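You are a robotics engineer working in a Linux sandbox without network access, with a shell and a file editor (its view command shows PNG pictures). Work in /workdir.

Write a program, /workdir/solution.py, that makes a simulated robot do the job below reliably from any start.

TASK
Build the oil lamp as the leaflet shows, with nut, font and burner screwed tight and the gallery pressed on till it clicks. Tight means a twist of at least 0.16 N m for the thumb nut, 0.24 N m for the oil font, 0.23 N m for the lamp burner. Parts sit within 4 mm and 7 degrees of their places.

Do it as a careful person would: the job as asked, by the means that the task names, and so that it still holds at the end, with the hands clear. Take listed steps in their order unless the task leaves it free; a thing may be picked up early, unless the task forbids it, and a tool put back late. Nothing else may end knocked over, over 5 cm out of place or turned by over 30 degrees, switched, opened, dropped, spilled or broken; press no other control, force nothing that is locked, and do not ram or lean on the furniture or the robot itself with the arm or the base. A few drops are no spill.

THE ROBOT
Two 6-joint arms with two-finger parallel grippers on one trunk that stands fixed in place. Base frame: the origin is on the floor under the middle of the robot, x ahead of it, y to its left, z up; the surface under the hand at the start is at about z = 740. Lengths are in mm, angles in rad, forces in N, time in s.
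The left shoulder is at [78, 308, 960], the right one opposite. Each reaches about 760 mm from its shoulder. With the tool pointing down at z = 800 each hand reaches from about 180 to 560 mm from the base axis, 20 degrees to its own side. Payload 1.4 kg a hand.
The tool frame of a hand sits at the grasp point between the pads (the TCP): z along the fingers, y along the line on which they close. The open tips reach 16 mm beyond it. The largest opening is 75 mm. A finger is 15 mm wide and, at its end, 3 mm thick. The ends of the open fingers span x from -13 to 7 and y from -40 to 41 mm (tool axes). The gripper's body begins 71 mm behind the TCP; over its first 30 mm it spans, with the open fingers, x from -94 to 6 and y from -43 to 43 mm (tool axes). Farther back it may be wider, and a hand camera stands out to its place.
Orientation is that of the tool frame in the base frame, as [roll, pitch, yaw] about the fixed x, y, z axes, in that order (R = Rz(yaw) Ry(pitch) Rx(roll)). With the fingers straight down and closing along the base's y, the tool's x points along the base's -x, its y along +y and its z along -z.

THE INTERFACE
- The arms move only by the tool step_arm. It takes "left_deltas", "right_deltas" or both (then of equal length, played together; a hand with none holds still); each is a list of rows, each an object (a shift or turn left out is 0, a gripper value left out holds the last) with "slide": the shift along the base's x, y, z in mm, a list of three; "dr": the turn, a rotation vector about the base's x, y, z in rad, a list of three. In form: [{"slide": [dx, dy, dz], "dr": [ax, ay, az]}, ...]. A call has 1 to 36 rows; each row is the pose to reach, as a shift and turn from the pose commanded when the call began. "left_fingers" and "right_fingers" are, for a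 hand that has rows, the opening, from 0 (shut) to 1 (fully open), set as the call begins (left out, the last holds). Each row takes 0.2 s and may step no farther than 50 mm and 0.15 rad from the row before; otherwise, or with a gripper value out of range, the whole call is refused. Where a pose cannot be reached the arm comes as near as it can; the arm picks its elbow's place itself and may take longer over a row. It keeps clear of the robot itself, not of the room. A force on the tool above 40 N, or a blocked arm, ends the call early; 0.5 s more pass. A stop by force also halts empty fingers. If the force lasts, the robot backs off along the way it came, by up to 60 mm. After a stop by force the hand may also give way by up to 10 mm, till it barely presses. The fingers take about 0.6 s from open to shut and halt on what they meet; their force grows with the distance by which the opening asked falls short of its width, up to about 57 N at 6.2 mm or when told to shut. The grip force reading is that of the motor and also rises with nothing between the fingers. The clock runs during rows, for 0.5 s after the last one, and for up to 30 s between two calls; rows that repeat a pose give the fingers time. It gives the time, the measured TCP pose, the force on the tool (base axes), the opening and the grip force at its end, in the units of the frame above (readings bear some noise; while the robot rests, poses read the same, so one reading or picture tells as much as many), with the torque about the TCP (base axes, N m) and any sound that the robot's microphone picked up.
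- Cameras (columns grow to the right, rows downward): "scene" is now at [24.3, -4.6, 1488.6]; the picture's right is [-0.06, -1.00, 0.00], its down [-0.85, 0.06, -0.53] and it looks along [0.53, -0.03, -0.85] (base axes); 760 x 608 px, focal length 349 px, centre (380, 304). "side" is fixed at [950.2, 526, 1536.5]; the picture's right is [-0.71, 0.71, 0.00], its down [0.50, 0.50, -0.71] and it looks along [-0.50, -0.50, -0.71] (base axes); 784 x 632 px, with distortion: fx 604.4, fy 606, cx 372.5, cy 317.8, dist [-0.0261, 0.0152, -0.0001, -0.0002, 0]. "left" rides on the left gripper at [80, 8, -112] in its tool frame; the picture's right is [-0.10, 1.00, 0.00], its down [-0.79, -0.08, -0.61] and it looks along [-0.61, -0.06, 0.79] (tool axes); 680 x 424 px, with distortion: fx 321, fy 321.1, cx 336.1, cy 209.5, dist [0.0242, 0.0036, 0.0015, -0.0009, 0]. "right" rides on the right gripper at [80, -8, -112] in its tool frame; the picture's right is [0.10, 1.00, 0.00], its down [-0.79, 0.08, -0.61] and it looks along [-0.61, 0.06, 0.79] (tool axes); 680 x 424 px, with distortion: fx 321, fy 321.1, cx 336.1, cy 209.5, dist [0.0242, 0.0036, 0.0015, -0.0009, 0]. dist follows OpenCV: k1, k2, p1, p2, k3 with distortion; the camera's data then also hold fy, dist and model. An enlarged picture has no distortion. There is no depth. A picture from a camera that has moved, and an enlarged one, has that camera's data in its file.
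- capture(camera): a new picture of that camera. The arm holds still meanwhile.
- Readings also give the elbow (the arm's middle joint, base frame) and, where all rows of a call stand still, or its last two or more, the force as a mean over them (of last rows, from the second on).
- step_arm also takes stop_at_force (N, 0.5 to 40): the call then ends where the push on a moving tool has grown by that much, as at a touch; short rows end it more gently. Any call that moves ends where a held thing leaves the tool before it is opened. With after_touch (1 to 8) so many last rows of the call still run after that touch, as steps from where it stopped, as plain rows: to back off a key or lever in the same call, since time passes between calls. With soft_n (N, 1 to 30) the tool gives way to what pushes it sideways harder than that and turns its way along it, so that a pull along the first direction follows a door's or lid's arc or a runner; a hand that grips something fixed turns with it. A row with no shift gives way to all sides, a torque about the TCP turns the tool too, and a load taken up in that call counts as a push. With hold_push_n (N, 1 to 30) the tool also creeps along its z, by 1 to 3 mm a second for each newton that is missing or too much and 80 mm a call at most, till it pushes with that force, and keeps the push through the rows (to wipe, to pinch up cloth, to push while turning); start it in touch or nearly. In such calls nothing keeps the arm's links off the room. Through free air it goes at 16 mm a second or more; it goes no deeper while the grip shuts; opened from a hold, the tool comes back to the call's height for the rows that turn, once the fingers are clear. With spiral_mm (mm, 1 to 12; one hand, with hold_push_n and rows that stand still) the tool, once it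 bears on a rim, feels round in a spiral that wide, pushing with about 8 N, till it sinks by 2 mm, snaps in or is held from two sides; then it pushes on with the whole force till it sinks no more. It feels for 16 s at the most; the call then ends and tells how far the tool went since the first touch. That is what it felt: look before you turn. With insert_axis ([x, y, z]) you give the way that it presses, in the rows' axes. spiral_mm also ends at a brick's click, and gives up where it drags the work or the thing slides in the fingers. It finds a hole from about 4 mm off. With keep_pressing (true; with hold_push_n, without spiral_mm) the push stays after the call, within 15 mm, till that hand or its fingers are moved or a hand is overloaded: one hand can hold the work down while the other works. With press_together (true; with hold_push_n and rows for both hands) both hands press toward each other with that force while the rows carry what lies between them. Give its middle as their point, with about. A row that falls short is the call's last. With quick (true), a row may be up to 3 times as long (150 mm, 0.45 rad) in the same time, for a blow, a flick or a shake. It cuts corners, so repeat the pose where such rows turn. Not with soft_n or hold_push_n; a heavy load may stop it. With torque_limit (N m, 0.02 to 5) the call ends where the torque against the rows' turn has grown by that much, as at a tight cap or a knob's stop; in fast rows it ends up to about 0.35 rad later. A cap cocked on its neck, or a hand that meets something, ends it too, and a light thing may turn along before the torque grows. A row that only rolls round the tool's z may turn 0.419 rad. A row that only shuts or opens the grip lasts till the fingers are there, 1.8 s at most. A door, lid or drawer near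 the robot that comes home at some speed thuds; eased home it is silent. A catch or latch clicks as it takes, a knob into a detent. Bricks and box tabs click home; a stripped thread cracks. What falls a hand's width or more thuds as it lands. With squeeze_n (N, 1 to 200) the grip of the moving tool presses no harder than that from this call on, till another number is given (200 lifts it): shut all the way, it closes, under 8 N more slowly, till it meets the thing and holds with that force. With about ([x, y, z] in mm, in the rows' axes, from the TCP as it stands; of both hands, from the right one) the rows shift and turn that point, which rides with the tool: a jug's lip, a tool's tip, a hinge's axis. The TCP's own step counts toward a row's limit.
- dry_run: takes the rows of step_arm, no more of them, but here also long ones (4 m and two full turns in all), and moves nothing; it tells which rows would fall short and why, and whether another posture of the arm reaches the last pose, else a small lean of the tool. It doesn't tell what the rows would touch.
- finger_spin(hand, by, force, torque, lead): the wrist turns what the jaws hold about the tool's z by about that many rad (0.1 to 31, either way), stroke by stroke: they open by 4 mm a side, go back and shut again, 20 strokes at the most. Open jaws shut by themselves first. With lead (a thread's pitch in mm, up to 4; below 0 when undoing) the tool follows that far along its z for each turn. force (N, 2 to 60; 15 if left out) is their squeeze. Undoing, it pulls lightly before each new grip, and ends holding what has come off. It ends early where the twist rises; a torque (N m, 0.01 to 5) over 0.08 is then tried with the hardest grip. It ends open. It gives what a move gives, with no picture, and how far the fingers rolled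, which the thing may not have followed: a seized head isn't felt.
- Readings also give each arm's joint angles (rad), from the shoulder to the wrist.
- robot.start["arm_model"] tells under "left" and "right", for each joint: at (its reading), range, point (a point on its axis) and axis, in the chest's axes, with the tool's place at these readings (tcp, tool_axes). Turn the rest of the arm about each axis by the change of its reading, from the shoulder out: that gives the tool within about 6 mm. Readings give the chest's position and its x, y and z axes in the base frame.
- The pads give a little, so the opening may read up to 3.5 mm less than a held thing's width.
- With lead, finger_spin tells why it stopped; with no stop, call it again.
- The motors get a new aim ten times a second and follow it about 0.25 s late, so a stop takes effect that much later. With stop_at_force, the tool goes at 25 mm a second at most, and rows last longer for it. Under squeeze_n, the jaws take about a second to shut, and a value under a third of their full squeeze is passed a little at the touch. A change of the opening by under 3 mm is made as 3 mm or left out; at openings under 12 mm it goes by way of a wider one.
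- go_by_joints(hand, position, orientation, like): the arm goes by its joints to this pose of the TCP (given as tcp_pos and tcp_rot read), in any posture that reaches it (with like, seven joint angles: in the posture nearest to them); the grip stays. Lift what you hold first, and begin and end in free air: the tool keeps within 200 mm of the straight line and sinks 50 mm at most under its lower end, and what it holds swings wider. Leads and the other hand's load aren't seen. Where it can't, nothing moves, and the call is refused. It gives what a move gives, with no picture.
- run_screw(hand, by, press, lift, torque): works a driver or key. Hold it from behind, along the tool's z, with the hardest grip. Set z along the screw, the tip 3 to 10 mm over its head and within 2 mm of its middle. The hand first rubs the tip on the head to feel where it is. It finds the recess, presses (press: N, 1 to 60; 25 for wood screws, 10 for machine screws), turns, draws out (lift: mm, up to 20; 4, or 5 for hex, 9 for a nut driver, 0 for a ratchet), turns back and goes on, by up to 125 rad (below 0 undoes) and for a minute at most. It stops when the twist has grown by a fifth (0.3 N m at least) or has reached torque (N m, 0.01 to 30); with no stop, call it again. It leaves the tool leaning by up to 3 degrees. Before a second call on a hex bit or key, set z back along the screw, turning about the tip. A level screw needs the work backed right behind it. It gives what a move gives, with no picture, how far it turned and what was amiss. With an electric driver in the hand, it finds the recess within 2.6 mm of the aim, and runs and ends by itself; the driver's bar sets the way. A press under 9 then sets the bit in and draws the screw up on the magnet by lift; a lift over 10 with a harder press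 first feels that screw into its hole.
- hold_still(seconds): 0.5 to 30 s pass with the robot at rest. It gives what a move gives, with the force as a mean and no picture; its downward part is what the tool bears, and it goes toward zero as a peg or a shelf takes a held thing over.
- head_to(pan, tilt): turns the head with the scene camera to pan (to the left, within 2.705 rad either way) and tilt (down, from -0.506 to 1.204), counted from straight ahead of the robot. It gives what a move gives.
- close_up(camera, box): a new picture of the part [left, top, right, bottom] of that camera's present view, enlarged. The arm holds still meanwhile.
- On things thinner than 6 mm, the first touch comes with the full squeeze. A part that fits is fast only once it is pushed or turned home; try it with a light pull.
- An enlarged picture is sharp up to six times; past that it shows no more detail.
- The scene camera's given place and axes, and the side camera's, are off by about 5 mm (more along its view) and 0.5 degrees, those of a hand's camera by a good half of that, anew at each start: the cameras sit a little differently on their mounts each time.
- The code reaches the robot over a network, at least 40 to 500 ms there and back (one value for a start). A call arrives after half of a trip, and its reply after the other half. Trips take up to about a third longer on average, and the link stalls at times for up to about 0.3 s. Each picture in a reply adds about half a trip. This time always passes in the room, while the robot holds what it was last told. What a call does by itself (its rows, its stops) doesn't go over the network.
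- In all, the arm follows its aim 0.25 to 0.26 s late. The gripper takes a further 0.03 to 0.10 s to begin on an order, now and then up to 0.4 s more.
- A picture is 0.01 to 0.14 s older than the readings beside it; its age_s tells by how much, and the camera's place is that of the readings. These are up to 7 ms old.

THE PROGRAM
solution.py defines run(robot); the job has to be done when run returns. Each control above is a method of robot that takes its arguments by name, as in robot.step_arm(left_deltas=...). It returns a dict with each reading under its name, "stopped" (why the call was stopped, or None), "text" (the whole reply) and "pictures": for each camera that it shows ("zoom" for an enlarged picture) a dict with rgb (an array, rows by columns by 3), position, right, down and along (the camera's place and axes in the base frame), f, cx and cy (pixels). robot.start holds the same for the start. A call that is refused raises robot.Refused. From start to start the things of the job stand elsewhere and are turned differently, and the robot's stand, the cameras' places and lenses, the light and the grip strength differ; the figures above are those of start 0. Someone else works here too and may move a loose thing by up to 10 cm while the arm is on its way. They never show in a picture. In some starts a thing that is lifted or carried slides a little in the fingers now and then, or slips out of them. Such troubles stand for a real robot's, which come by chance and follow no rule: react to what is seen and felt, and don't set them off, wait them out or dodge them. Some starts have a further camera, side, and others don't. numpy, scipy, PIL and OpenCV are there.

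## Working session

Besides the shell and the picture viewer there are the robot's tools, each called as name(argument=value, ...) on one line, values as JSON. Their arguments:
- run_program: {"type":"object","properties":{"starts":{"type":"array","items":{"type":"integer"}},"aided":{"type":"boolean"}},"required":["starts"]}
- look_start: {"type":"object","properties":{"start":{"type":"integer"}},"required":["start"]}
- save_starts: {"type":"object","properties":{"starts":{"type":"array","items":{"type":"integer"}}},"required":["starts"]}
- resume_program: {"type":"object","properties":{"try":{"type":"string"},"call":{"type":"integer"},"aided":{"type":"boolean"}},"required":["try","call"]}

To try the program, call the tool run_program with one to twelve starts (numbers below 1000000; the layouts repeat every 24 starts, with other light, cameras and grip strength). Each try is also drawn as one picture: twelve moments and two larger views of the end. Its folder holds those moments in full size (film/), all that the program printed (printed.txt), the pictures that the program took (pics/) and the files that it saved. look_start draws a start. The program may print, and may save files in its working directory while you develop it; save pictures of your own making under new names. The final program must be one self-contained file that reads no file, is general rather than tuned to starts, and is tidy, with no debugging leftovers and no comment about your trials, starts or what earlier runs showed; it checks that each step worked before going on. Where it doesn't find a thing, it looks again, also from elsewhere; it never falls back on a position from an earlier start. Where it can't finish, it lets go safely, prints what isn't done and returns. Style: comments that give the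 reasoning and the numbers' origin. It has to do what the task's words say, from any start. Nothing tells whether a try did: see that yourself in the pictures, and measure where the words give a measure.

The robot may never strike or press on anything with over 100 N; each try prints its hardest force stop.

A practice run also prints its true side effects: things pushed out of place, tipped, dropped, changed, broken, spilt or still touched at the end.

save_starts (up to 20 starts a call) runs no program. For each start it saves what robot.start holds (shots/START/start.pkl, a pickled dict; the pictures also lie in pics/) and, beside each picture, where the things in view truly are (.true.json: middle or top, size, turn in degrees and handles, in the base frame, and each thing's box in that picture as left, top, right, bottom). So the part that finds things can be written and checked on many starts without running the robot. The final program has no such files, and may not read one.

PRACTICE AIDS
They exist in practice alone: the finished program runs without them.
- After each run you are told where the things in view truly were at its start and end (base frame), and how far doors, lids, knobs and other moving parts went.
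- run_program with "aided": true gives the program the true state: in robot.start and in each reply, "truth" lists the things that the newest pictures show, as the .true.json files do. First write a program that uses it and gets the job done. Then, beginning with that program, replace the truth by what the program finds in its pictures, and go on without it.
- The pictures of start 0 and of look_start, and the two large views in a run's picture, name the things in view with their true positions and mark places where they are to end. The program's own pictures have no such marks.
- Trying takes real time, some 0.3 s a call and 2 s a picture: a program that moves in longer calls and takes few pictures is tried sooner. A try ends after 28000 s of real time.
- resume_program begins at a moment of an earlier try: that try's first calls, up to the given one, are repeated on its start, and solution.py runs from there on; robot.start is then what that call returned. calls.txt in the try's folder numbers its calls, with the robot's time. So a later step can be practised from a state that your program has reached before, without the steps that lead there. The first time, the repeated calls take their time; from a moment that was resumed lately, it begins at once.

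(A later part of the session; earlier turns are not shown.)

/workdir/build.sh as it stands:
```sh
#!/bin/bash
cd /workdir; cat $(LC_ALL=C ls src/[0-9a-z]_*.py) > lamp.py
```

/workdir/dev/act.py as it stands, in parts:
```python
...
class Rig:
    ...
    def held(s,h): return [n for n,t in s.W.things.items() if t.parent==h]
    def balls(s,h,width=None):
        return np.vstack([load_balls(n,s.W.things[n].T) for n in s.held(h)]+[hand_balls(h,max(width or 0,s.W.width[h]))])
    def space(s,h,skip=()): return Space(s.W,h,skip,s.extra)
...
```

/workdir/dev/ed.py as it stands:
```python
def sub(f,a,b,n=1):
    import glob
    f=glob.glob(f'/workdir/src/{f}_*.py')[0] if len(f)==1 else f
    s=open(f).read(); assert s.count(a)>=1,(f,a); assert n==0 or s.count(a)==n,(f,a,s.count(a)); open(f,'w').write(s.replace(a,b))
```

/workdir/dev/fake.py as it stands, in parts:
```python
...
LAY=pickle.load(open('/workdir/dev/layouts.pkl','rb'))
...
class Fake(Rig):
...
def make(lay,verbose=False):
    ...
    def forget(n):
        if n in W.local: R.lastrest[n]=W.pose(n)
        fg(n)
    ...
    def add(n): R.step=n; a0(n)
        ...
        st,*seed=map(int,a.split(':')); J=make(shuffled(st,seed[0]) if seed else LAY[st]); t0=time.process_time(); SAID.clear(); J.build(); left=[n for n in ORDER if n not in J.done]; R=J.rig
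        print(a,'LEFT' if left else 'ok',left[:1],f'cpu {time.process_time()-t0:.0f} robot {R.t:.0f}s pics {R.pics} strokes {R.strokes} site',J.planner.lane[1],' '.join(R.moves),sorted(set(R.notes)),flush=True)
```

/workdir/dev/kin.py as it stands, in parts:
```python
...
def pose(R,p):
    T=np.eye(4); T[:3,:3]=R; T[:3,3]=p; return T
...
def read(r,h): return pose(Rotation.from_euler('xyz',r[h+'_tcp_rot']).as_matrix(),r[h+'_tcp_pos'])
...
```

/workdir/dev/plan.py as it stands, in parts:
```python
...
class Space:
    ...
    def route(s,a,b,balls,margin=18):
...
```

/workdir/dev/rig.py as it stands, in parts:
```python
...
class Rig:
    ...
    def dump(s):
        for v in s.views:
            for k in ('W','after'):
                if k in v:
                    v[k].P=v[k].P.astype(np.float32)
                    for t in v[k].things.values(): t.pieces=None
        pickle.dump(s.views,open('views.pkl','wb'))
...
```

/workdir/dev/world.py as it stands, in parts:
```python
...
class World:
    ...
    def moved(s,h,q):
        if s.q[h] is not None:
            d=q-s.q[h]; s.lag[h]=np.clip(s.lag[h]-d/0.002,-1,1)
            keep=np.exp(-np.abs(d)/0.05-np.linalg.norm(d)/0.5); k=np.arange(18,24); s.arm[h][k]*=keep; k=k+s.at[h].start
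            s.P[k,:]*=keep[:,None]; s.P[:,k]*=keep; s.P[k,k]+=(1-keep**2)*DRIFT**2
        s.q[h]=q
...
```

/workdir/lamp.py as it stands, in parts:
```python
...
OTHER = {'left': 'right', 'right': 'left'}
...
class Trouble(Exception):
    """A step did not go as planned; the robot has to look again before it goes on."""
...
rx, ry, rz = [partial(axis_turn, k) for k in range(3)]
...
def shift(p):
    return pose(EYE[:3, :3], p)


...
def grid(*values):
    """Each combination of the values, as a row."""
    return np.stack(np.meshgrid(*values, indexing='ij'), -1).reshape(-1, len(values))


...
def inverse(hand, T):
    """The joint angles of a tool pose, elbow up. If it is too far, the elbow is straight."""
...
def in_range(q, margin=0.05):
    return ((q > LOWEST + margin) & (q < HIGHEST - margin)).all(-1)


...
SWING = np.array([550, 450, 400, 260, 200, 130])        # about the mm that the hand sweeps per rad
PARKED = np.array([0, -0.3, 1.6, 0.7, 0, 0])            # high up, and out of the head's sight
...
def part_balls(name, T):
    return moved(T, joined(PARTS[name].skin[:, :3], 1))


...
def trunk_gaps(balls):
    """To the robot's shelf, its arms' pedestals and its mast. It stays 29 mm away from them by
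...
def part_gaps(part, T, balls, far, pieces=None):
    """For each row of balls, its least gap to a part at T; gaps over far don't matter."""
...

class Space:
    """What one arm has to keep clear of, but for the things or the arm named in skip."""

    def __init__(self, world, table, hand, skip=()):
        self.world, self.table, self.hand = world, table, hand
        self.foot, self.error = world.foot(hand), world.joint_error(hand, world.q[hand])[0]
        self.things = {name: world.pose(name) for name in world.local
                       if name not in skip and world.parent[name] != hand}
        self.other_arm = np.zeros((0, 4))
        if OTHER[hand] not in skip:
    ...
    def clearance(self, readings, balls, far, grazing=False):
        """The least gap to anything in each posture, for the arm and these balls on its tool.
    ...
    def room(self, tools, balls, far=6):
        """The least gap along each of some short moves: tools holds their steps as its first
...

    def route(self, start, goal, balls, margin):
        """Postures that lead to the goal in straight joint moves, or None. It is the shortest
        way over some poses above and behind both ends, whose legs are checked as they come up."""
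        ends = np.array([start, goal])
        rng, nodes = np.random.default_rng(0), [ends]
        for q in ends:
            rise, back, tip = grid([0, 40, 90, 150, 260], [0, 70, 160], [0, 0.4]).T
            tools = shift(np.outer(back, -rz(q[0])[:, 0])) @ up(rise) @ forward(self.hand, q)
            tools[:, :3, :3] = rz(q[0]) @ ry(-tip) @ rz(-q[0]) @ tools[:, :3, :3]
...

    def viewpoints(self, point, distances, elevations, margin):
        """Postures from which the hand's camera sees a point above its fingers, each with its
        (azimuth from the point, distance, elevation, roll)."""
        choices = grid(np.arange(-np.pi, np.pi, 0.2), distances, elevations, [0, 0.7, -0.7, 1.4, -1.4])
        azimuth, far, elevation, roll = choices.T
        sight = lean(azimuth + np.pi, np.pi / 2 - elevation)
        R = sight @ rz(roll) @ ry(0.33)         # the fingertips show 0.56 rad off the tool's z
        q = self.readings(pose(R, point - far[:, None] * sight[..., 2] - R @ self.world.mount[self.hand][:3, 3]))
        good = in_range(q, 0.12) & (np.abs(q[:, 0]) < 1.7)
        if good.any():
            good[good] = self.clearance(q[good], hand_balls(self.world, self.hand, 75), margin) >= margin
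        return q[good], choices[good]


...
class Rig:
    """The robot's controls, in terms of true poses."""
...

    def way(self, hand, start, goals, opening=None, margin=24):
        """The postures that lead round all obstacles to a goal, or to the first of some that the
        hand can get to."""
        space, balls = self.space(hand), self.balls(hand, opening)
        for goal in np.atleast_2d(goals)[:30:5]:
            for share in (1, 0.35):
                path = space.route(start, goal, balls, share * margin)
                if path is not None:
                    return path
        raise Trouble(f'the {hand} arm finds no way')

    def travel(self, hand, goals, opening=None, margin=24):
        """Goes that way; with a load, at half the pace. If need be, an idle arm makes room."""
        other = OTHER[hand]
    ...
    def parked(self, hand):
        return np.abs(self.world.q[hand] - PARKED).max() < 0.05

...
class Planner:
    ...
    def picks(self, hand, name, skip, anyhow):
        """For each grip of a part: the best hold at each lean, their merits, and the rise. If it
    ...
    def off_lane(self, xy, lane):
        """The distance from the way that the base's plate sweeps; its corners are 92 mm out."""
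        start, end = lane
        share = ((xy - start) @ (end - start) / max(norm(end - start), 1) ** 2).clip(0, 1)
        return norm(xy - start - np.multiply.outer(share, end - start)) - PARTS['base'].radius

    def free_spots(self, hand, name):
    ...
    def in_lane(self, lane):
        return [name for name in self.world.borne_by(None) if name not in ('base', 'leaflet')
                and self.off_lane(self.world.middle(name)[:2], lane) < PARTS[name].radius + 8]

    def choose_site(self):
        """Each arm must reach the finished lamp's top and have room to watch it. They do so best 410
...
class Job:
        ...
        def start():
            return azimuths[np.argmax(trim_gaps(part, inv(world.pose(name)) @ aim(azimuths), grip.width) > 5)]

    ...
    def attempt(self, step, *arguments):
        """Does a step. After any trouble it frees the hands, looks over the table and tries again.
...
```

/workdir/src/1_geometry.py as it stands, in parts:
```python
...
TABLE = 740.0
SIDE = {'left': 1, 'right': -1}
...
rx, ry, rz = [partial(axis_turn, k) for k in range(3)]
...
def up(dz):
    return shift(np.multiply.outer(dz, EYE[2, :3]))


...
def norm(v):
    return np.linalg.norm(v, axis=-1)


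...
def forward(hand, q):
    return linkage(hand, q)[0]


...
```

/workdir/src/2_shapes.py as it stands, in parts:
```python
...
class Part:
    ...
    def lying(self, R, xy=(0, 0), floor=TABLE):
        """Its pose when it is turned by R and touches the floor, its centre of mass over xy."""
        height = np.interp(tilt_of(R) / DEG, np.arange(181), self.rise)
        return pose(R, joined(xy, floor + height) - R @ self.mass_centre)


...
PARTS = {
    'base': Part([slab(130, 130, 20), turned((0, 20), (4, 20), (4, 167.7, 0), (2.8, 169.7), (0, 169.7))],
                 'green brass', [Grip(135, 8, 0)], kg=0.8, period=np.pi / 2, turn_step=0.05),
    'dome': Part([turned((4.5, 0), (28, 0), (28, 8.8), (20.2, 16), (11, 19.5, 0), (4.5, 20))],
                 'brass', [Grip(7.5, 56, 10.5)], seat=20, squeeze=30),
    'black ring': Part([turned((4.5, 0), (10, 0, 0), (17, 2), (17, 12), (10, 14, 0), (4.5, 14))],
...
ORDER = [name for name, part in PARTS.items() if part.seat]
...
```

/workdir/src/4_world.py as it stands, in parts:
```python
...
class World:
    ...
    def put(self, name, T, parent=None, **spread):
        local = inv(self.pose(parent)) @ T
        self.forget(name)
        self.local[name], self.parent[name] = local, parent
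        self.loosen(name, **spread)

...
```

```bash
cd /workdir/dev; cat > t18.py <<'E'
from fake import *
real={19:(418,21),20:(337,4),21:(374,19),22:(370,39),23:(331,16),16:(383,3),0:(384,15)}
for st in range(24):
    J=make(LAY[st]); W=J.world; J.planner.choose_site(); lane=J.planner.lane
    near=[(n,W.pose(n)[:2,3].round()) for n in W.local if n not in('base','leaflet') and W.pose(n)[0,3]<lane[1][0]+10 and abs(W.pose(n)[1,3]-lane[1][1])<170 and n not in J.planner.in_lane(lane)]
    print(st,lane.round().tolist(),real.get(st,''),J.planner.in_lane(lane),'behind:',near,'edge',(J.rig.table.T[0,3]-J.rig.table.half[0]).round())
E
python t18.py
```

```text
0 [[586.0, 71.0], [390.0, 0.0]] (384, 15) ['black ring'] behind: [('gallery', array([ 306., -122.])), ('bead', array([258.,  28.]))] edge 216.0
1 [[462.0, 21.0], [410.0, 0.0]]  ['crown'] behind: [('cup', array([ 353., -164.])), ('gallery', array([291., -43.])), ('chimney', array([294.,  61.]))] edge 220.0
2 [[543.0, 207.0], [380.0, 10.0]]  ['font', 'burner', 'cup', 'bead', 'spreader'] behind: [] edge 265.0
3 [[408.0, 113.0], [380.0, 10.0]]  ['burner'] behind: [] edge 272.0
4 [[537.0, 113.0], [390.0, 0.0]]  ['block', 'burner'] behind: [('gallery', array([ 379., -170.])), ('brass ring', array([278.,  78.]))] edge 226.0
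5 [[394.0, 196.0], [340.0, 50.0]]  ['burner', 'black ring', 'bead'] behind: [('cup', array([241., -75.]))] edge 180.0
6 [[481.0, 138.0], [370.0, 20.0]]  ['gallery', 'cup', 'bead'] behind: [('black ring', array([ 338., -143.]))] edge 227.0
7 [[618.0, 59.0], [390.0, 0.0]]  ['font', 'burner', 'bead', 'brass ring', 'spreader'] behind: [] edge 262.0
8 [[422.0, 7.0], [422.0, 7.0]]  [] behind: [('chimney', array([303.,  59.])), ('black ring', array([ 313., -162.])), ('brass ring', array([269., -71.])), ('nut', array([339., 138.]))] edge 220.0
9 [[707.0, 100.0], [420.0, 30.0]]  ['dome', 'stem', 'burner', 'spreader'] behind: [] edge 313.0
10 [[373.0, 123.0], [360.0, 50.0]]  [] behind: [('crown', array([341., -89.])), ('gallery', array([265., -34.]))] edge 180.0
11 [[477.0, 44.0], [390.0, 0.0]]  ['burner', 'chimney'] behind: [('bead', array([ 304., -125.])), ('spreader', array([246., -46.]))] edge 224.0
12 [[593.0, 77.0], [400.0, 0.0]]  ['font', 'block', 'stem', 'spreader'] behind: [('cup', array([ 356., -124.])), ('bead', array([355., 113.]))] edge 220.0
13 [[547.0, 67.0], [390.0, 0.0]]  ['block', 'cup', 'bead'] behind: [] edge 275.0
14 [[341.0, 293.0], [400.0, 0.0]]  ['font', 'crown', 'stem', 'wick'] behind: [('dome', array([245.,  99.])), ('chimney', array([ 347., -132.])), ('bead', array([254.,  21.]))] edge 165.0
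15 [[474.0, 187.0], [350.0, 40.0]]  ['gallery', 'bead'] behind: [('cup', array([306., 191.])), ('spreader', array([269., -79.]))] edge 220.0
16 [[627.0, 17.0], [390.0, 0.0]] (383, 3) ['stem', 'burner', 'chimney', 'bead', 'spreader'] behind: [('crown', array([ 387., -150.]))] edge 219.0
17 [[476.0, 34.0], [440.0, 10.0]]  [] behind: [('dome', array([341., 101.])), ('cup', array([304., -60.])), ('bead', array([ 312., -138.])), ('black ring', array([383., -96.]))] edge 225.0
18 [[584.0, 75.0], [390.0, 0.0]]  ['block', 'burner', 'black ring'] behind: [('cup', array([ 376., -136.])), ('brass ring', array([345., 116.]))] edge 277.0
19 [[591.0, 130.0], [430.0, 10.0]] (418, 21) ['stem', 'burner', 'gallery', 'spreader', 'wick'] behind: [] edge 330.0
20 [[402.0, 177.0], [340.0, 60.0]] (337, 4) ['bead'] behind: [('font', array([245., 179.])), ('gallery', array([216.,   6.]))] edge 173.0
21 [[524.0, 125.0], [370.0, 20.0]] (374, 19) ['dome', 'gallery', 'black ring', 'spreader'] behind: [] edge 260.0
22 [[649.0, 110.0], [380.0, 40.0]] (370, 39) ['block', 'crown', 'cup', 'bead'] behind: [('burner', array([336., -91.]))] edge 275.0
23 [[502.0, 175.0], [350.0, 0.0]] (331, 16) ['block', 'dome', 'burner'] behind: [('gallery', array([ 343., -150.])), ('spreader', array([282., -96.]))] edge 183.0
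```

```bash
cd /workdir/dev; cat > t19.py <<'E'
"""map of pick merit behind the lamp"""
from fake import *
site=np.array([float(sys.argv[1]),float(sys.argv[2])])
for name in sys.argv[3:]:
    J=make(LAY[20]); W=J.world
    for n in list(W.local): W.forget(n)
    W.put('base',pose(rz(0.5),[*site,TABLE]))
    for n in ORDER[:ORDER.index(name)]: W.put(n,W.pose('base')@up(PARTS[n].seat),'base')
    print(name,site); ys=np.arange(200,-201,-25); print('     ',*[f'{y:4d}' for y in ys])
    for x in range(int(site[0])+50,195,-25):
        row=[]
        for y in ys:
            if norm(np.array([x,y])-site)<92+PARTS[name].radius: row.append('    '); continue
            W.put(name,pose(rz(0),[x,y,TABLE]))
            m=max([me.max() for h in SIDE for g,ho,me,r in J.planner.picks(h,name,(),False)],default=None)
            row.append('   X' if m is None else f'{m:4.0f}')
        print(f'{x:4d} ',*row,flush=True)
E
(python t19.py 340 0 gallery chimney shade font > /tmp/m1.txt &  python t19.py 390 0 gallery crown holder cup > /tmp/m2.txt; wait); cat /tmp/m1.txt /tmp/m2.txt
```

```text
gallery [340.   0.]
       200  175  150  125  100   75   50   25    0  -25  -50  -75 -100 -125 -150 -175 -200
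 390     6    6    6    5                                                 6    6    6    6
 365     6    6    6    6                                                 6    6    6    6
 340     6    6    6    6                                                 6    6    6    6
 315     6    6    6    6                                                 6    6    6    6
 290     6    6    6    5                                                 5    6    6    6
 265     6    6    6    6    5                                       5    6    6    6    6
 240     4    4    4    4    4    4                             4    4    4    4    4    4
 215     2    3    2    2    2    2   -1    X    X    X    1    2    2    2    2    3    2
chimney [340.   0.]
       200  175  150  125  100   75   50   25    0  -25  -50  -75 -100 -125 -150 -175 -200
 390     6    6    6    6                                                 6    6    6    6
 365     6    6    6    6                                                 6    6    6    6
 340     6    6    6    5                                                 5    6    6    6
 315     6    6    6    6                                                 6    6    6    6
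 290     6    6    6    6                                                 6    6    6    6
 265     6    6    6    6    6                                       6    6    6    6    6
 240     6    6    6    6    6    6                             6    6    6    6    6    6
 215     5    5    5    6    6    6    6    6    5    6    6    6    6    6    5    5    5
shade [340.   0.]
       200  175  150  125  100   75   50   25    0  -25  -50  -75 -100 -125 -150 -175 -200
 390     5    5    5                                                           5    5    5
 365     5    5    5                                                           5    5    5
 340     5    5    5                                                           5    5    5
 315     5    5    5                                                           5    5    5
 290     5    5    5                                                           5    5    5
 265     5    5    5                                                           5    5    5
 240     5    5    5    5                                                 5    5    5    5
 215     3    4    4    4    4                                       4    4    4    4    3
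font [340.   0.]
       200  175  150  125  100   75   50   25    0  -25  -50  -75 -100 -125 -150 -175 -200
 390     3    3    3    3                                                 3    3    3    3
 365     3    3    3                                                           3    3    3
 340     3    3    3                                                           3    3    3
 315     3    3    3                                                           3    3    3
 290     3    3    3    3                                                 3    3    3    3
 265     3    3    3    3                                                 3    3    3    3
 240     3    3    3    3    3                                       3    3    3    3    3
 215     1    2    2    2    2    2    2                   2    2    2    2    2    2    1
gallery [390.   0.]
       200  175  150  125  100   75   50   25    0  -25  -50  -75 -100 -125 -150 -175 -200
 440     6    6    6    5                                                 6    6    6    6
 415     6    6    6    6                                                 6    6    6    6
 390     6    6    6    6                                                 6    6    6    6
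 365     6    6    6    6                                                 6    6    6    6
 340     6    6    6    6                                                 6    6    6    6
 315     6    6    6    6    6                                       6    6    6    6    6
 290     6    6    6    6    6    6                             6    6    6    6    6    6
 265     6    6    6    6    6    6    5    4    4    5    6    6    6    6    6    6    6
 240     4    4    4    4    4    4    4    4    4    4    4    4    4    4    4    4    4
 215     2    3    2    2    2    2    2    2    2    2    2    2    2    2    2    3    2
crown [390.   0.]
       200  175  150  125  100   75   50   25    0  -25  -50  -75 -100 -125 -150 -175 -200
 440     6    6    6    5                                                 6    6    6    6
 415     6    6    6    6                                                 6    6    6    6
 390     6    6    6    6                                                 5    6    6    6
 365     6    6    6    6                                                 6    6    6    6
 340     6    6    6    6                                                 6    6    6    6
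 315     6    6    6    6    6                                       6    6    6    6    6
 290     6    6    6    6    6    6                             6    6    6    6    6    6
 265     6    6    6    6    6    6    5    3    4    5    6    6    6    6    6    6    6
 240     3    4    4    4    3    4    4    4    4    4    4    4    3    4    4    4    3
 215     2    3    2    2    2    2    2    2    2    2    2    2    2    2    2    3    2
holder [390.   0.]
       200  175  150  125  100   75   50   25    0  -25  -50  -75 -100 -125 -150 -175 -200
 440     6    6    6                                                           6    6    6
 415     6    6                                                                     6    6
 390     6    6                                                                     6    6
 365     6    6                                                                     6    6
 340     6    5    5                                                           5    5    6
 315     5    5    5                                                           5    5    5
 290     5    5    5    5                                                 5    5    5    5
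 265     6    6    5    5    5                                       5    5    5    6    6
 240     5    5    5    5    5    5    5                   5    5    5    5    5    5    5
 215     2    1    1    1    0    0    0    0    X    0    0    0    0    1    1    1    2
cup [390.   0.]
       200  175  150  125  100   75   50   25    0  -25  -50  -75 -100 -125 -150 -175 -200
 440     6    6    6    6                                                 6    6    6    6
 415     6    6    6    6                                                 6    6    6    6
 390     6    6    6    6                                                 6    6    6    6
 365     6    6    6    6                                                 6    6    6    6
 340     6    6    6    6                                                 6    6    6    6
 315     6    6    6    6    6                                       6    6    6    6    6
 290     6    6    6    6    6    6                             6    6    6    6    6    6
 265     6    6    6    6    6    6    5    5    6    6    6    6    6    6    6    6    6
 240     3    4    3    4    4    4    4    4    4    4    4    4    4    4    3    4    3
 215     2    2    2    2    2    2    2    2    2    2    2    2    2    2    2    2    2
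```

```bash
cd /workdir/dev; cat > t20.py <<'E'
"""part right behind the lamp: t20.py seed names"""
from fake import *
rng=np.random.default_rng(int(sys.argv[1]))
for name in sys.argv[2:]:
    P=PARTS[name]; J=make(LAY[20]); W=J.world; R=J.rig
    site=np.array([rng.uniform(330,400),rng.uniform(0,40)]); J.planner.lane=np.array([site,site])
    W.put('base',pose(rz(rng.uniform(0,6)),[*site,TABLE]))
    for n in ORDER[:ORDER.index(name)]: W.put(n,W.pose('base')@up(PARTS[n].seat),'base')
    for n in J.planner.in_lane(J.planner.lane): W.forget(n)
    W.forget(name); J.scout.lost=lambda:[] if name in W.local else [name]
    while True:
        xy=rng.uniform([210,-70],[290,70]); T=P.lying(rz(rng.uniform(0,6.3)),xy)
        if 8<J.planner.off_lane(xy,J.planner.lane)-P.radius<30 and all(part_gaps(PARTS[o],W.pose(o),part_balls(name,T),50)>8 for o in W.local): break
    W.put(name,T); t0=time.process_time(); SAID.clear(); ok=J.attempt(J.add,name)
    print(name,site.round(),xy.round(),'ok' if ok else 'FAIL',f'cpu {time.process_time()-t0:.0f}',' '.join(R.moves),sorted(set(R.notes)),flush=True)
E
(python t20.py 1 gallery gallery gallery gallery gallery gallery spreader spreader crown crown wick wick burner > /tmp/m1.txt &  python t20.py 2 gallery gallery gallery gallery chimney chimney spreader spreader crown crown wick burner nut > /tmp/m2.txt; wait); cat /tmp/m1.txt /tmp/m2.txt | cut -c1-260
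```

```text
gallery [366.  38.] [236.  40.] ok cpu 1 galle/l-16(-1) []
gallery [362.   5.] [226. -33.] ok cpu 2 galle/l-16(4) []
gallery [350.  19.] [232. -48.] ok cpu 2 galle/r50 ['HIT gallery -1.2 glide/settle/grasp']
gallery [366.   5.] [227.  20.] ok cpu 1 galle/l-28(3) []
gallery [397.   6.] [276.  54.] ok cpu 1 galle/r26 []
gallery [347.  31.] [223. -17.] ok cpu 2 galle/l-16(-1) []
spreader [378.   7.] [268.  22.] ok cpu 1 sprea/l44 []
spreader [391.  25.] [290. -36.] ok cpu 1 sprea/l26 []
    Trouble: the right arm finds no way. @add:60/add:2522/fetch:2190/take:2185/move_aside:2210/set_down:2256/travel:1564/way:1558
    Trouble: the right arm finds no way. @free_hands:2546/set_down:2272/survey:42/park:1587/travel:1564/way:1558
    Trouble: the right arm finds no way. @survey:42/park:1587/travel:1564/way:1558
crown [335.  10.] [216.  65.] FAIL cpu 9 crown/r-10 crown:0>0 crown/r-16 []
crown [384.  21.] [256. -48.] ok cpu 1 crown/l38 []
wick [341.  20.] [221.  68.] ok cpu 1 wick/l50 []
wick [356.   2.] [244. -53.] ok cpu 1 wick/l20 []
burner [378.  33.] [259. -35.] ok cpu 1 burne/l26 [l20 2.5] []
    Trouble: no hand can get at the gallery. @add:60/add:2522/fetch:2190/take:2185/move_aside:2210/fetch:2190/take:2186
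gallery [348.  12.] [217.  14.] FAIL cpu 2  []
gallery [343.   2.] [226.  54.] ok cpu 1 galle/r-16(1) []
gallery [389.  26.] [251.  13.] ok cpu 1 galle/l26 []
gallery [361.  36.] [237.   3.] ok cpu 2 galle/r50 []
chimney [337.   2.] [219. -67.] ok cpu 1 chimn/r32 []
chimney [337.  18.] [211. -28.] ok cpu 1 chimn/l32 []
spreader [388.   4.] [287. -62.] ok cpu 1 sprea/l26 []
spreader [369.  31.] [287. -64.] ok cpu 1 sprea/l26 []
crown [369.  29.] [239.  28.] ok cpu 3 crown/r-10 crown/l38 []
    Trouble: the left arm finds no way. @add:60/add:2522/put_on:2318/travel:1564/way:1558
    Trouble: the left arm finds no way. @free_hands:2546/set_down:2272/survey:42/park:1587/travel:1564/way:1558
crown [363.  24.] [222. -15.] ok cpu 11 crown/l-4 crown:6>0 crown/l38 crown:0>0 crown/l44 ['HIT crown -1.0 glide/settle/grasp']
wick [397.  28.] [288. -33.] ok cpu 1 wick/l26 []
burner [360.  12.] [226. -61.] ok cpu 2 burne/r50(6) [l20 2.5] []
nut [397.   1.] [267. -37.] ok cpu 1 nut/l26 [l5 4.0] []
```

```bash
cd /workdir/dev; cat > t21.py <<'E'
"""collect 'no way' cases behind the lamp -> noway_SEED.pkl"""
from fake import *
import copy
rng=np.random.default_rng(int(sys.argv[1])); cases=[]
w0=Rig.way
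def way(s,hand,start,goals,opening=None,margin=24):
    try: return w0(s,hand,start,goals,opening,margin)
    except Trouble:
        W=s.world; key=(hand,tuple(start.round(3)),tuple(np.atleast_2d(goals)[0].round(3)))
        if key not in seen:
            seen.add(key); sp=copy.copy(s.space(hand)); sp.world=None; cases.append(dict(space=sp,start=start.copy(),goals=goals,balls=s.balls(hand,opening),margin=margin,held=s.held(hand),name=name,came=list(getattr(s,'came',{}).get(hand,[]))))
        raise
Rig.way=way; seen=set()
for k in range(int(sys.argv[2])):
    name=rng.choice(['gallery','crown','crown','spreader','wick','burner','holder','chimney'])
    P=PARTS[name]; J=make(LAY[20]); W=J.world; R=J.rig
    site=np.array([rng.uniform(330,400),rng.uniform(0,40)]); J.planner.lane=np.array([site,site])
    W.put('base',pose(rz(rng.uniform(0,6)),[*site,TABLE]))
    for n in ORDER[:ORDER.index(name)]: W.put(n,W.pose('base')@up(PARTS[n].seat),'base')
    for n in J.planner.in_lane(J.planner.lane): W.forget(n)
    W.forget(name); J.scout.lost=lambda:[] if name in W.local else [name]
    for _ in range(300):
        xy=rng.uniform([208,-80],[245,80]); T=P.lying(rz(rng.uniform(0,6.3)),xy)
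        if 0<norm(xy-site)-92-P.radius<50 and all(part_gaps(PARTS[o],W.pose(o),part_balls(name,T),50)>8 for o in W.local): break
    else: continue
    W.put(name,T); t0=time.process_time(); SAID.clear(); ok=J.attempt(J.add,name)
    print(name,site.round(),xy.round(),'ok' if ok else 'FAIL',f'cpu {time.process_time()-t0:.0f}',' '.join(R.moves),sorted(set(R.notes)),flush=True)
pickle.dump(cases,open(f'noway_{sys.argv[1]}.pkl','wb')); print(len(cases))
E
(python t21.py 1 40 > /tmp/m1.txt &  python t21.py 2 40 > /tmp/m2.txt; wait); cat /tmp/m1.txt /tmp/m2.txt | cut -c1-150 | grep -v Trouble | awk '/FAIL/{print} / ok /{n++} END{print n" ok"}'; tail -qn1 /tmp/m1.txt /tmp/m2.txt;  cat /tmp/m1.txt /tmp/m2.txt | grep Trouble | sed 's/@.*//' | sort | uniq -c
```

```text
crown [353.   4.] [209.   9.] FAIL cpu 2  []
burner [330.  10.] [219. -57.] FAIL cpu 2  []
crown [331.  15.] [212.  79.] FAIL cpu 11 crown/r-10 crown:0>0 crown/r-10 crown:0>0 crown/r-16 []
65 ok
4
11
      1     Trouble: no hand can get at the burner. 
      1     Trouble: no hand can get at the crown. 
      3     Trouble: the left arm finds no way. 
      3     Trouble: the right arm finds no way. 
```

```bash
cd /workdir/dev; cat > t22.py <<'E'
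from fake import *
cases=[c for f in sorted(glob.glob('noway_*.pkl')) for c in pickle.load(open(f,'rb'))]
for c in cases:
    sp=c['space']; g=np.atleast_2d(c['goals'])[0]; t0=time.process_time()
    gaps=sp.clearance(np.array([c['start'],g]),c['balls'],24)
    res=[]
    for m in (24,8.4,3):
        t0=time.process_time(); p=sp.route(c['start'],g,c['balls'],m); res.append((m,None if p is None else len(p),round(time.process_time()-t0,1)))
    print(c['name'],sp.hand,'held',c['held'],'tcp',forward(sp.hand,c['start'])[:3,3].round(),'q',c['start'].round(2),'-> ',forward(sp.hand,g)[:3,3].round(),'gaps',gaps.round(1),'trunk',trunk_gaps(moved(forward(sp.hand,c['start']),c['balls'][::-2])).min().round(1),res)
E
python t22.py
```

```text
crown left held crown tcp [ 244. -108.  796.] q [-0.99  0.82  1.45  0.85  0.68  1.56] ->  [ 366.   39. 1134.] gaps [11.8 13.6] trunk 23.0 [(24, None, 0.5), (8.4, None, 0.9), (3, None, 0.9)]
crown left held crown tcp [ 244. -108.  796.] q [-0.99  0.82  1.45  0.85  0.68  1.56] ->  [478. 180. 792.] gaps [11.8 17.2] trunk 22.9 [(24, None, 1.1), (8.4, None, 1.9), (3, None, 1.7)]
crown left held None tcp [ 244. -108.  814.] q [-0.99  0.79  1.43  0.91  0.68  1.56] ->  [ 422.  300. 1196.] gaps [19.2 24. ] trunk 23.7 [(24, None, 0.4), (8.4, None, 0.6), (3, 4, 0.6)]
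crown left held None tcp [ 422.  300. 1196.] q [ 0.  -0.3  1.6  0.7  0.   0. ] ->  [ 245. -108.  810.] gaps [24.  13.5] trunk 168.7 [(24, None, 0.8), (8.4, None, 1.1), (3, 4, 0.8)]
crown right held crown tcp [213.  84. 797.] q [ 1.1   1.    1.12  1.17 -0.1   0.53] ->  [ 419. -148.  794.] gaps [-5.6 24. ] trunk -5.6 [(24, None, 0.3), (8.4, None, 0.3), (3, 4, 0.6)]
crown right held crown tcp [213.  84. 797.] q [ 1.1   1.    1.12  1.17 -0.1   0.53] ->  [ 398. -207.  793.] gaps [-5.6 24. ] trunk -5.6 [(24, None, 0.3), (8.4, None, 0.3), (3, 4, 0.7)]
crown right held None tcp [218.  87. 815.] q [ 1.09  1.    1.04  1.25 -0.1   0.52] ->  [ 422. -300. 1196.] gaps [18.4 24. ] trunk 7.6 [(24, None, 0.4), (8.4, None, 0.4), (3, None, 0.6)]
crown right held crown tcp [212.  84. 797.] q [ 1.1   1.    1.12  1.17 -0.1   0.53] ->  [ 400. -209.  796.] gaps [-5.9 24. ] trunk -5.9 [(24, None, 0.3), (8.4, None, 0.3), (3, 4, 0.9)]
crown right held crown tcp [212.  84. 797.] q [ 1.1   1.    1.12  1.17 -0.1   0.53] ->  [ 475. -191.  801.] gaps [-5.9 24. ] trunk -5.9 [(24, None, 0.5), (8.4, None, 0.5), (3, 4, 1.3)]
crown right held None tcp [218.  87. 815.] q [ 1.09  1.    1.04  1.25 -0.1   0.52] ->  [ 422. -300. 1196.] gaps [18.4 24. ] trunk 7.3 [(24, None, 0.5), (8.4, None, 0.4), (3, None, 0.7)]
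crown right held crown tcp [213.  84. 797.] q [ 1.08  1.13  0.91  1.34 -0.15  0.5 ] ->  [ 400. -209.  793.] gaps [-6.3 24. ] trunk -6.3 [(24, None, 0.4), (8.4, None, 0.3), (3, 4, 0.6)]
crown right held crown tcp [213.  84. 797.] q [ 1.08  1.13  0.91  1.34 -0.15  0.5 ] ->  [ 420. -148.  794.] gaps [-6.3 24. ] trunk -6.3 [(24, None, 0.4), (8.4, None, 0.3), (3, 4, 0.6)]
crown right held None tcp [213.  84. 816.] q [ 1.08  1.1   0.89  1.39 -0.15  0.5 ] ->  [ 422. -300. 1196.] gaps [18. 24.] trunk 1.2 [(24, None, 0.2), (8.4, None, 0.2), (3, None, 0.4)]
crown right held None tcp [213.  84. 838.] q [ 1.08  1.08  0.84  1.46 -0.15  0.5 ] ->  [ 422. -300. 1196.] gaps [22.8 24. ] trunk 1.4 [(24, None, 0.2), (8.4, None, 0.2), (3, None, 0.2)]
crown right held None tcp [214.  84. 842.] q [ 1.08  1.08  0.82  1.48 -0.15  0.5 ] ->  [ 422. -300. 1196.] gaps [23. 24.] trunk 2.1 [(24, None, 0.2), (8.4, None, 0.2), (3, None, 0.2)]
```

```bash
cd /workdir/dev; cat ed.py; grep -n "def in_range" -A8 ../lamp.py; grep -n "^LOWEST\|^HIGHEST\|^CRANK" ../lamp.py; python - <<'E'
from ed import *
old=open('/workdir/src/6_space.py').read()
a=old.index("    def route(self, start, goal, balls, margin):"); b=old.index("    def viewpoints(")
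new='''    def waypoints(self, ends, balls, margin):
        """Free postures above, behind and round both ends of a move."""
        rng, nodes = np.random.default_rng(0), []
        for q in ends:
            rise, back, tip = grid([0, 40, 90, 150, 260], [0, 70, 160], [0, 0.4]).T
            tools = shift(np.outer(back, -rz(q[0])[:, 0])) @ up(rise) @ forward(self.hand, q)
            tools[:, :3, :3] = rz(q[0]) @ ry(-tip) @ rz(-q[0]) @ tools[:, :3, :3]
            nodes += [inverse(self.hand, tools[1:]), q + rng.normal(0, 70, (12, 6)) / SWING,
                      [np.r_[q[0], PARKED[1:]]]]
        nodes = np.vstack(nodes + [PARKED])
        return nodes[in_range(nodes) & (self.clearance(nodes, balls, margin) > 0.7 * margin)]

    def route(self, start, goal, balls, margin, groping):
        """Postures that lead to the goal in straight joint moves, or None."""
        ends = np.array([start, goal])
        gaps = self.clearance(ends, balls, margin)

        def free(a, b):
            q = np.linspace(a, b, int(np.abs((b - a) * SWING).sum() / 16) + 3)
            # An end may lie nearer to something; the full margin is due 200 mm from it.
            due = gaps - 1.5 + np.abs((q[:, None] - ends) * SWING).sum(2) * margin / 200
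            due = due.min(1).clip(None, 0.7 * margin)
            return all((self.clearance(q[k::3], balls, margin) >= due[k::3]).all() for k in range(3))

        if groping:
            return groped_way(ends, free)
        return shortest_way(np.vstack([ends, self.waypoints(ends, balls, margin)]), free)

'''
old=old[:a]+new+old[b:]
old=old.replace('''class Space:
''','''def shortest_way(nodes, free):
    """From the first posture to the second, over some others. Legs are checked as they come up."""
    cost, checked = cdist(nodes * SWING, nodes * SWING) + 40, set()
    for tried in range(400):
        before = dijkstra(cost, indices=1, return_predecessors=True)[1]
        if before[0] < 0:
            break
        path = [0]
        while path[-1] != 1:
            path.append(before[path[-1]])
        for leg in zip(path, path[1:]):
            if leg not in checked and not free(*nodes[list(leg)]):
                cost[leg] = cost[leg[::-1]] = np.inf
                cost[list(leg)] += tried // 100 * 40        # after many misses, other poses get their turn
                break
            checked.add(leg)
        else:
            return nodes[path[1:]]
    return None


def groped_way(ends, free):
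    """Through a narrow pass. From each end, ways branch out in short steps toward random postures,
    till a straight move joins two of them."""
    rng, trees = np.random.default_rng(0), [[[q]] for q in ends]
    box = np.sort([*ends, PARKED], 0)[[0, -1]] + np.outer([-150, 150], 1 / SWING)

    def nearest(ways, q):
        return ways[norm((np.array([way[-1] for way in ways]) - q) * SWING).argmin()]

    for turn in range(4000):
        aim = rng.uniform(*box)
        way = nearest(trees[turn % 2], aim)
        step = way[-1] + (aim - way[-1]) * rng.uniform(15, 80) / norm((aim - way[-1]) * SWING)
        if in_range(step) and free(way[-1], step):
            trees[turn % 2].append([*way, step])
            there, back = (nearest(ways, step) for ways in trees)
            if free(there[-1], back[-1]):
                return shortest_way(np.array([*ends, *there[1:], *back[1:]]), free)
    return None


class Space:
''')
open('/workdir/src/6_space.py','w').write(old)
sub('7','''    def way(self, hand, start, goals, opening=None, margin=24):
        """The postures that lead round all obstacles to a goal, or to the first of some that the
        hand can get to."""
        space, balls = self.space(hand), self.balls(hand, opening)
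        for goal in np.atleast_2d(goals)[:30:5]:
            for share in (1, 0.35):
                path = space.route(start, goal, balls, share * margin)
                if path is not None:
                    return path
        raise Trouble(f'the {hand} arm finds no way')
''','''    def way(self, hand, start, goals, opening=None, margin=24):
        """The postures that lead round all obstacles to a goal, or to the first of some that the
        hand can get to. It gropes only if the other arm can make no more room."""
        space, balls, goals = self.space(hand), self.balls(hand, opening), np.atleast_2d(goals)
        tries = [(goal, share, False) for goal in goals[:30:5] for share in (1, 0.35)]
        if self.parked(OTHER[hand]) or self.held(OTHER[hand]):
            tries += [(goals[0], share, True) for share in (0.35, 0.15)]
        for goal, share, groping in tries:
            path = space.route(start, goal, balls, share * margin, groping)
            if path is not None:
                return path
        raise Trouble(f'the {hand} arm finds no way')
''')
E
cd ..; ./build.sh; cd dev; sed -i "s/for m in (24,8.4,3):/for m in (8.4,3.6):/; s/sp.route(c\['start'\],g,c\['balls'\],m)/sp.route(c['start'],g,c['balls'],m,True)/" t22.py; python t22.py | cut -c1-20,90-300
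```

```text
def sub(f,a,b,n=1):
    import glob
    f=glob.glob(f'/workdir/src/{f}_*.py')[0] if len(f)==1 else f
    s=open(f).read(); assert s.count(a)>=1,(f,a); assert n==0 or s.count(a)==n,(f,a,s.count(a)); open(f,'w').write(s.replace(a,b))
199:def in_range(q, margin=0.05):
200-    return ((q > LOWEST + margin) & (q < HIGHEST - margin)).all(-1)
201-
202-
203-def joint_torques(hand, q, force, point):
204-    """What a force on a point of the tool does to each joint."""
205-    T, P, A = linkage(hand, q)
206-    return np.cross(A, apply(T, point) - P) @ force / 1000
207-
147:LOWEST = np.array([-2.58, -1.536, CRANK + 0.12, -1.536, -1.536, -2.059])
148:HIGHEST = np.array([2.58, 2.059, 3.054, 1.536, 1.536, 2.059])
crown left held crow [ 366.   39. 1134.] gaps [11.8 13.6] trunk 23.0 [(8.4, 3, 1.4), (3.6, 3, 1.2)]
crown left held crow [478. 180. 792.] gaps [11.8 17.2] trunk 22.9 [(8.4, 4, 3.9), (3.6, 5, 3.5)]
crown left held None[ 422.  300. 1196.] gaps [19.2 24. ] trunk 23.7 [(8.4, 3, 1.3), (3.6, 3, 1.2)]
crown left held None -108.  810.] gaps [24.  13.5] trunk 168.7 [(8.4, 3, 0.6), (3.6, 3, 0.7)]
crown right held cro 419. -148.  794.] gaps [-5.6 24. ] trunk -5.6 [(8.4, 3, 2.2), (3.6, 3, 2.1)]
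crown right held cro 398. -207.  793.] gaps [-5.6 24. ] trunk -5.6 [(8.4, 4, 2.6), (3.6, 4, 2.2)]
crown right held Non422. -300. 1196.] gaps [18.4 24. ] trunk 7.6 [(8.4, 2, 0.6), (3.6, 3, 1.0)]
crown right held cro 400. -209.  796.] gaps [-5.9 24. ] trunk -5.9 [(8.4, 3, 2.4), (3.6, 3, 1.8)]
crown right held cro 475. -191.  801.] gaps [-5.9 24. ] trunk -5.9 [(8.4, 4, 2.6), (3.6, 3, 1.6)]
crown right held Non422. -300. 1196.] gaps [18.4 24. ] trunk 7.3 [(8.4, 2, 0.5), (3.6, 2, 0.6)]
crown right held cro 400. -209.  793.] gaps [-6.3 24. ] trunk -6.3 [(8.4, 3, 1.8), (3.6, 3, 1.2)]
crown right held cro 420. -148.  794.] gaps [-6.3 24. ] trunk -6.3 [(8.4, 3, 1.8), (3.6, 3, 1.6)]
crown right held Non422. -300. 1196.] gaps [18. 24.] trunk 1.2 [(8.4, 3, 0.8), (3.6, 2, 0.5)]
crown right held Non422. -300. 1196.] gaps [22.8 24. ] trunk 1.4 [(8.4, 2, 0.6), (3.6, 3, 1.0)]
crown right held Non422. -300. 1196.] gaps [23. 24.] trunk 2.1 [(8.4, 2, 0.6), (3.6, 3, 0.8)]
```

```bash
cd /workdir/dev; python - <<'E'
from ed import *
sub('6','''            if free(there[-1], back[-1]):
                return shortest_way(np.array([*ends, *there[1:], *back[1:]]), free)
    return None
''','''            if free(there[-1], back[-1]):
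                way, corners = [*there, *back[::-1]], []
                while len(way) > 1:
                    way = way[next((k for k in range(len(way) - 1, 1, -1) if free(way[0], way[k])), 1):]
                    corners += [way[0]] * 3         # a halt at each, or the lagging joints would cut it
                return np.array(corners)
    return None
''')
sub('9','''        """The distance from the way that the base's plate sweeps; its corners are 92 mm out."""
        start, end = lane
        share = ((xy - start) @ (end - start) / max(norm(end - start), 1) ** 2).clip(0, 1)
        return norm(xy - start - np.multiply.outer(share, end - start)) - PARTS['base'].radius
''','''        """The distance from the way that the base's plate sweeps; its corners are 92 mm out. The
        nook between the trunk and the site counts too: with the lamp grown, no hand gets in there."""
        start, end = lane
        share = ((xy - start) @ (end - start) / max(norm(end - start), 1) ** 2).clip(0, 1)
        way = norm(xy - start - np.multiply.outer(share, end - start)) - PARTS['base'].radius
        return np.minimum(way, norm(xy - [70, end[1]]) - 160)
''')
E
grep -n "off_lane\|in_lane" ../src/*.py; cd ..; ./build.sh; cd dev; python t18.py | cut -c1-200
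```

```text
../src/9_planner.py:175:    def off_lane(self, xy, lane):
../src/9_planner.py:190:            room = np.minimum(room, self.off_lane(xy, self.lane) - 15)
../src/9_planner.py:200:    def in_lane(self, lane):
../src/9_planner.py:202:                and self.off_lane(self.world.middle(name)[:2], lane) < PARTS[name].radius + 8]
../src/9_planner.py:215:            if self.rig.table.margin(xy) < 100 or 'block' in self.in_lane((xy, xy)):
../src/9_planner.py:217:            return awkward + 1.5 + len(self.in_lane((start, xy))) + 0.002 * norm(xy - start)
../src/a_job.py:363:            for name in planner.in_lane(planner.lane):
0 [[586.0, 71.0], [390.0, 0.0]] (384, 15) ['black ring'] behind: [('gallery', array([ 306., -122.])), ('bead', array([258.,  28.]))] edge 216.0
1 [[462.0, 21.0], [410.0, 0.0]]  ['crown'] behind: [('cup', array([ 353., -164.])), ('gallery', array([291., -43.])), ('chimney', array([294.,  61.]))] edge 220.0
2 [[543.0, 207.0], [380.0, 10.0]]  ['font', 'burner', 'cup', 'bead', 'spreader'] behind: [] edge 265.0
3 [[408.0, 113.0], [380.0, 10.0]]  ['burner'] behind: [] edge 272.0
4 [[537.0, 113.0], [390.0, 0.0]]  ['block', 'burner'] behind: [('gallery', array([ 379., -170.])), ('brass ring', array([278.,  78.]))] edge 226.0
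5 [[394.0, 196.0], [340.0, 50.0]]  ['burner', 'black ring', 'bead'] behind: [('cup', array([241., -75.]))] edge 180.0
6 [[481.0, 138.0], [370.0, 20.0]]  ['gallery', 'cup', 'bead'] behind: [('black ring', array([ 338., -143.]))] edge 227.0
7 [[618.0, 59.0], [390.0, 0.0]]  ['font', 'burner', 'bead', 'brass ring', 'spreader'] behind: [] edge 262.0
8 [[422.0, 7.0], [422.0, 7.0]]  [] behind: [('chimney', array([303.,  59.])), ('black ring', array([ 313., -162.])), ('brass ring', array([269., -71.])), ('nut', array([339., 138.]))] edge 220.0
9 [[707.0, 100.0], [420.0, 30.0]]  ['dome', 'stem', 'burner', 'spreader'] behind: [] edge 313.0
10 [[373.0, 123.0], [360.0, 50.0]]  [] behind: [('crown', array([341., -89.])), ('gallery', array([265., -34.]))] edge 180.0
11 [[477.0, 44.0], [390.0, 0.0]]  ['burner', 'chimney'] behind: [('bead', array([ 304., -125.])), ('spreader', array([246., -46.]))] edge 224.0
12 [[593.0, 77.0], [400.0, 0.0]]  ['font', 'block', 'stem', 'spreader'] behind: [('cup', array([ 356., -124.])), ('bead', array([355., 113.]))] edge 220.0
13 [[547.0, 67.0], [390.0, 0.0]]  ['block', 'cup', 'bead'] behind: [] edge 275.0
14 [[341.0, 293.0], [400.0, -10.0]]  ['font', 'crown', 'stem', 'wick'] behind: [('dome', array([245.,  99.])), ('chimney', array([ 347., -132.])), ('bead', array([254.,  21.]))] edge 165.0
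15 [[474.0, 187.0], [350.0, 40.0]]  ['gallery', 'bead'] behind: [('cup', array([306., 191.])), ('spreader', array([269., -79.]))] edge 220.0
16 [[627.0, 17.0], [390.0, 0.0]] (383, 3) ['stem', 'burner', 'chimney', 'bead', 'spreader'] behind: [('crown', array([ 387., -150.]))] edge 219.0
17 [[476.0, 34.0], [440.0, 10.0]]  [] behind: [('dome', array([341., 101.])), ('cup', array([304., -60.])), ('bead', array([ 312., -138.])), ('black ring', array([383., -96.]))] edge 225.0
18 [[584.0, 75.0], [390.0, 0.0]]  ['block', 'burner', 'black ring'] behind: [('cup', array([ 376., -136.])), ('brass ring', array([345., 116.]))] edge 277.0
19 [[591.0, 130.0], [430.0, 10.0]] (418, 21) ['stem', 'burner', 'gallery', 'spreader', 'wick'] behind: [] edge 330.0
20 [[402.0, 177.0], [340.0, 60.0]] (337, 4) ['gallery', 'bead'] behind: [('font', array([245., 179.]))] edge 173.0
21 [[524.0, 125.0], [370.0, 20.0]] (374, 19) ['dome', 'gallery', 'black ring', 'spreader'] behind: [] edge 260.0
22 [[649.0, 110.0], [380.0, 40.0]] (370, 39) ['block', 'crown', 'cup', 'bead'] behind: [('burner', array([336., -91.]))] edge 275.0
23 [[502.0, 175.0], [350.0, 0.0]] (331, 16) ['block', 'dome', 'burner'] behind: [('gallery', array([ 343., -150.])), ('spreader', array([282., -96.]))] edge 183.0
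```

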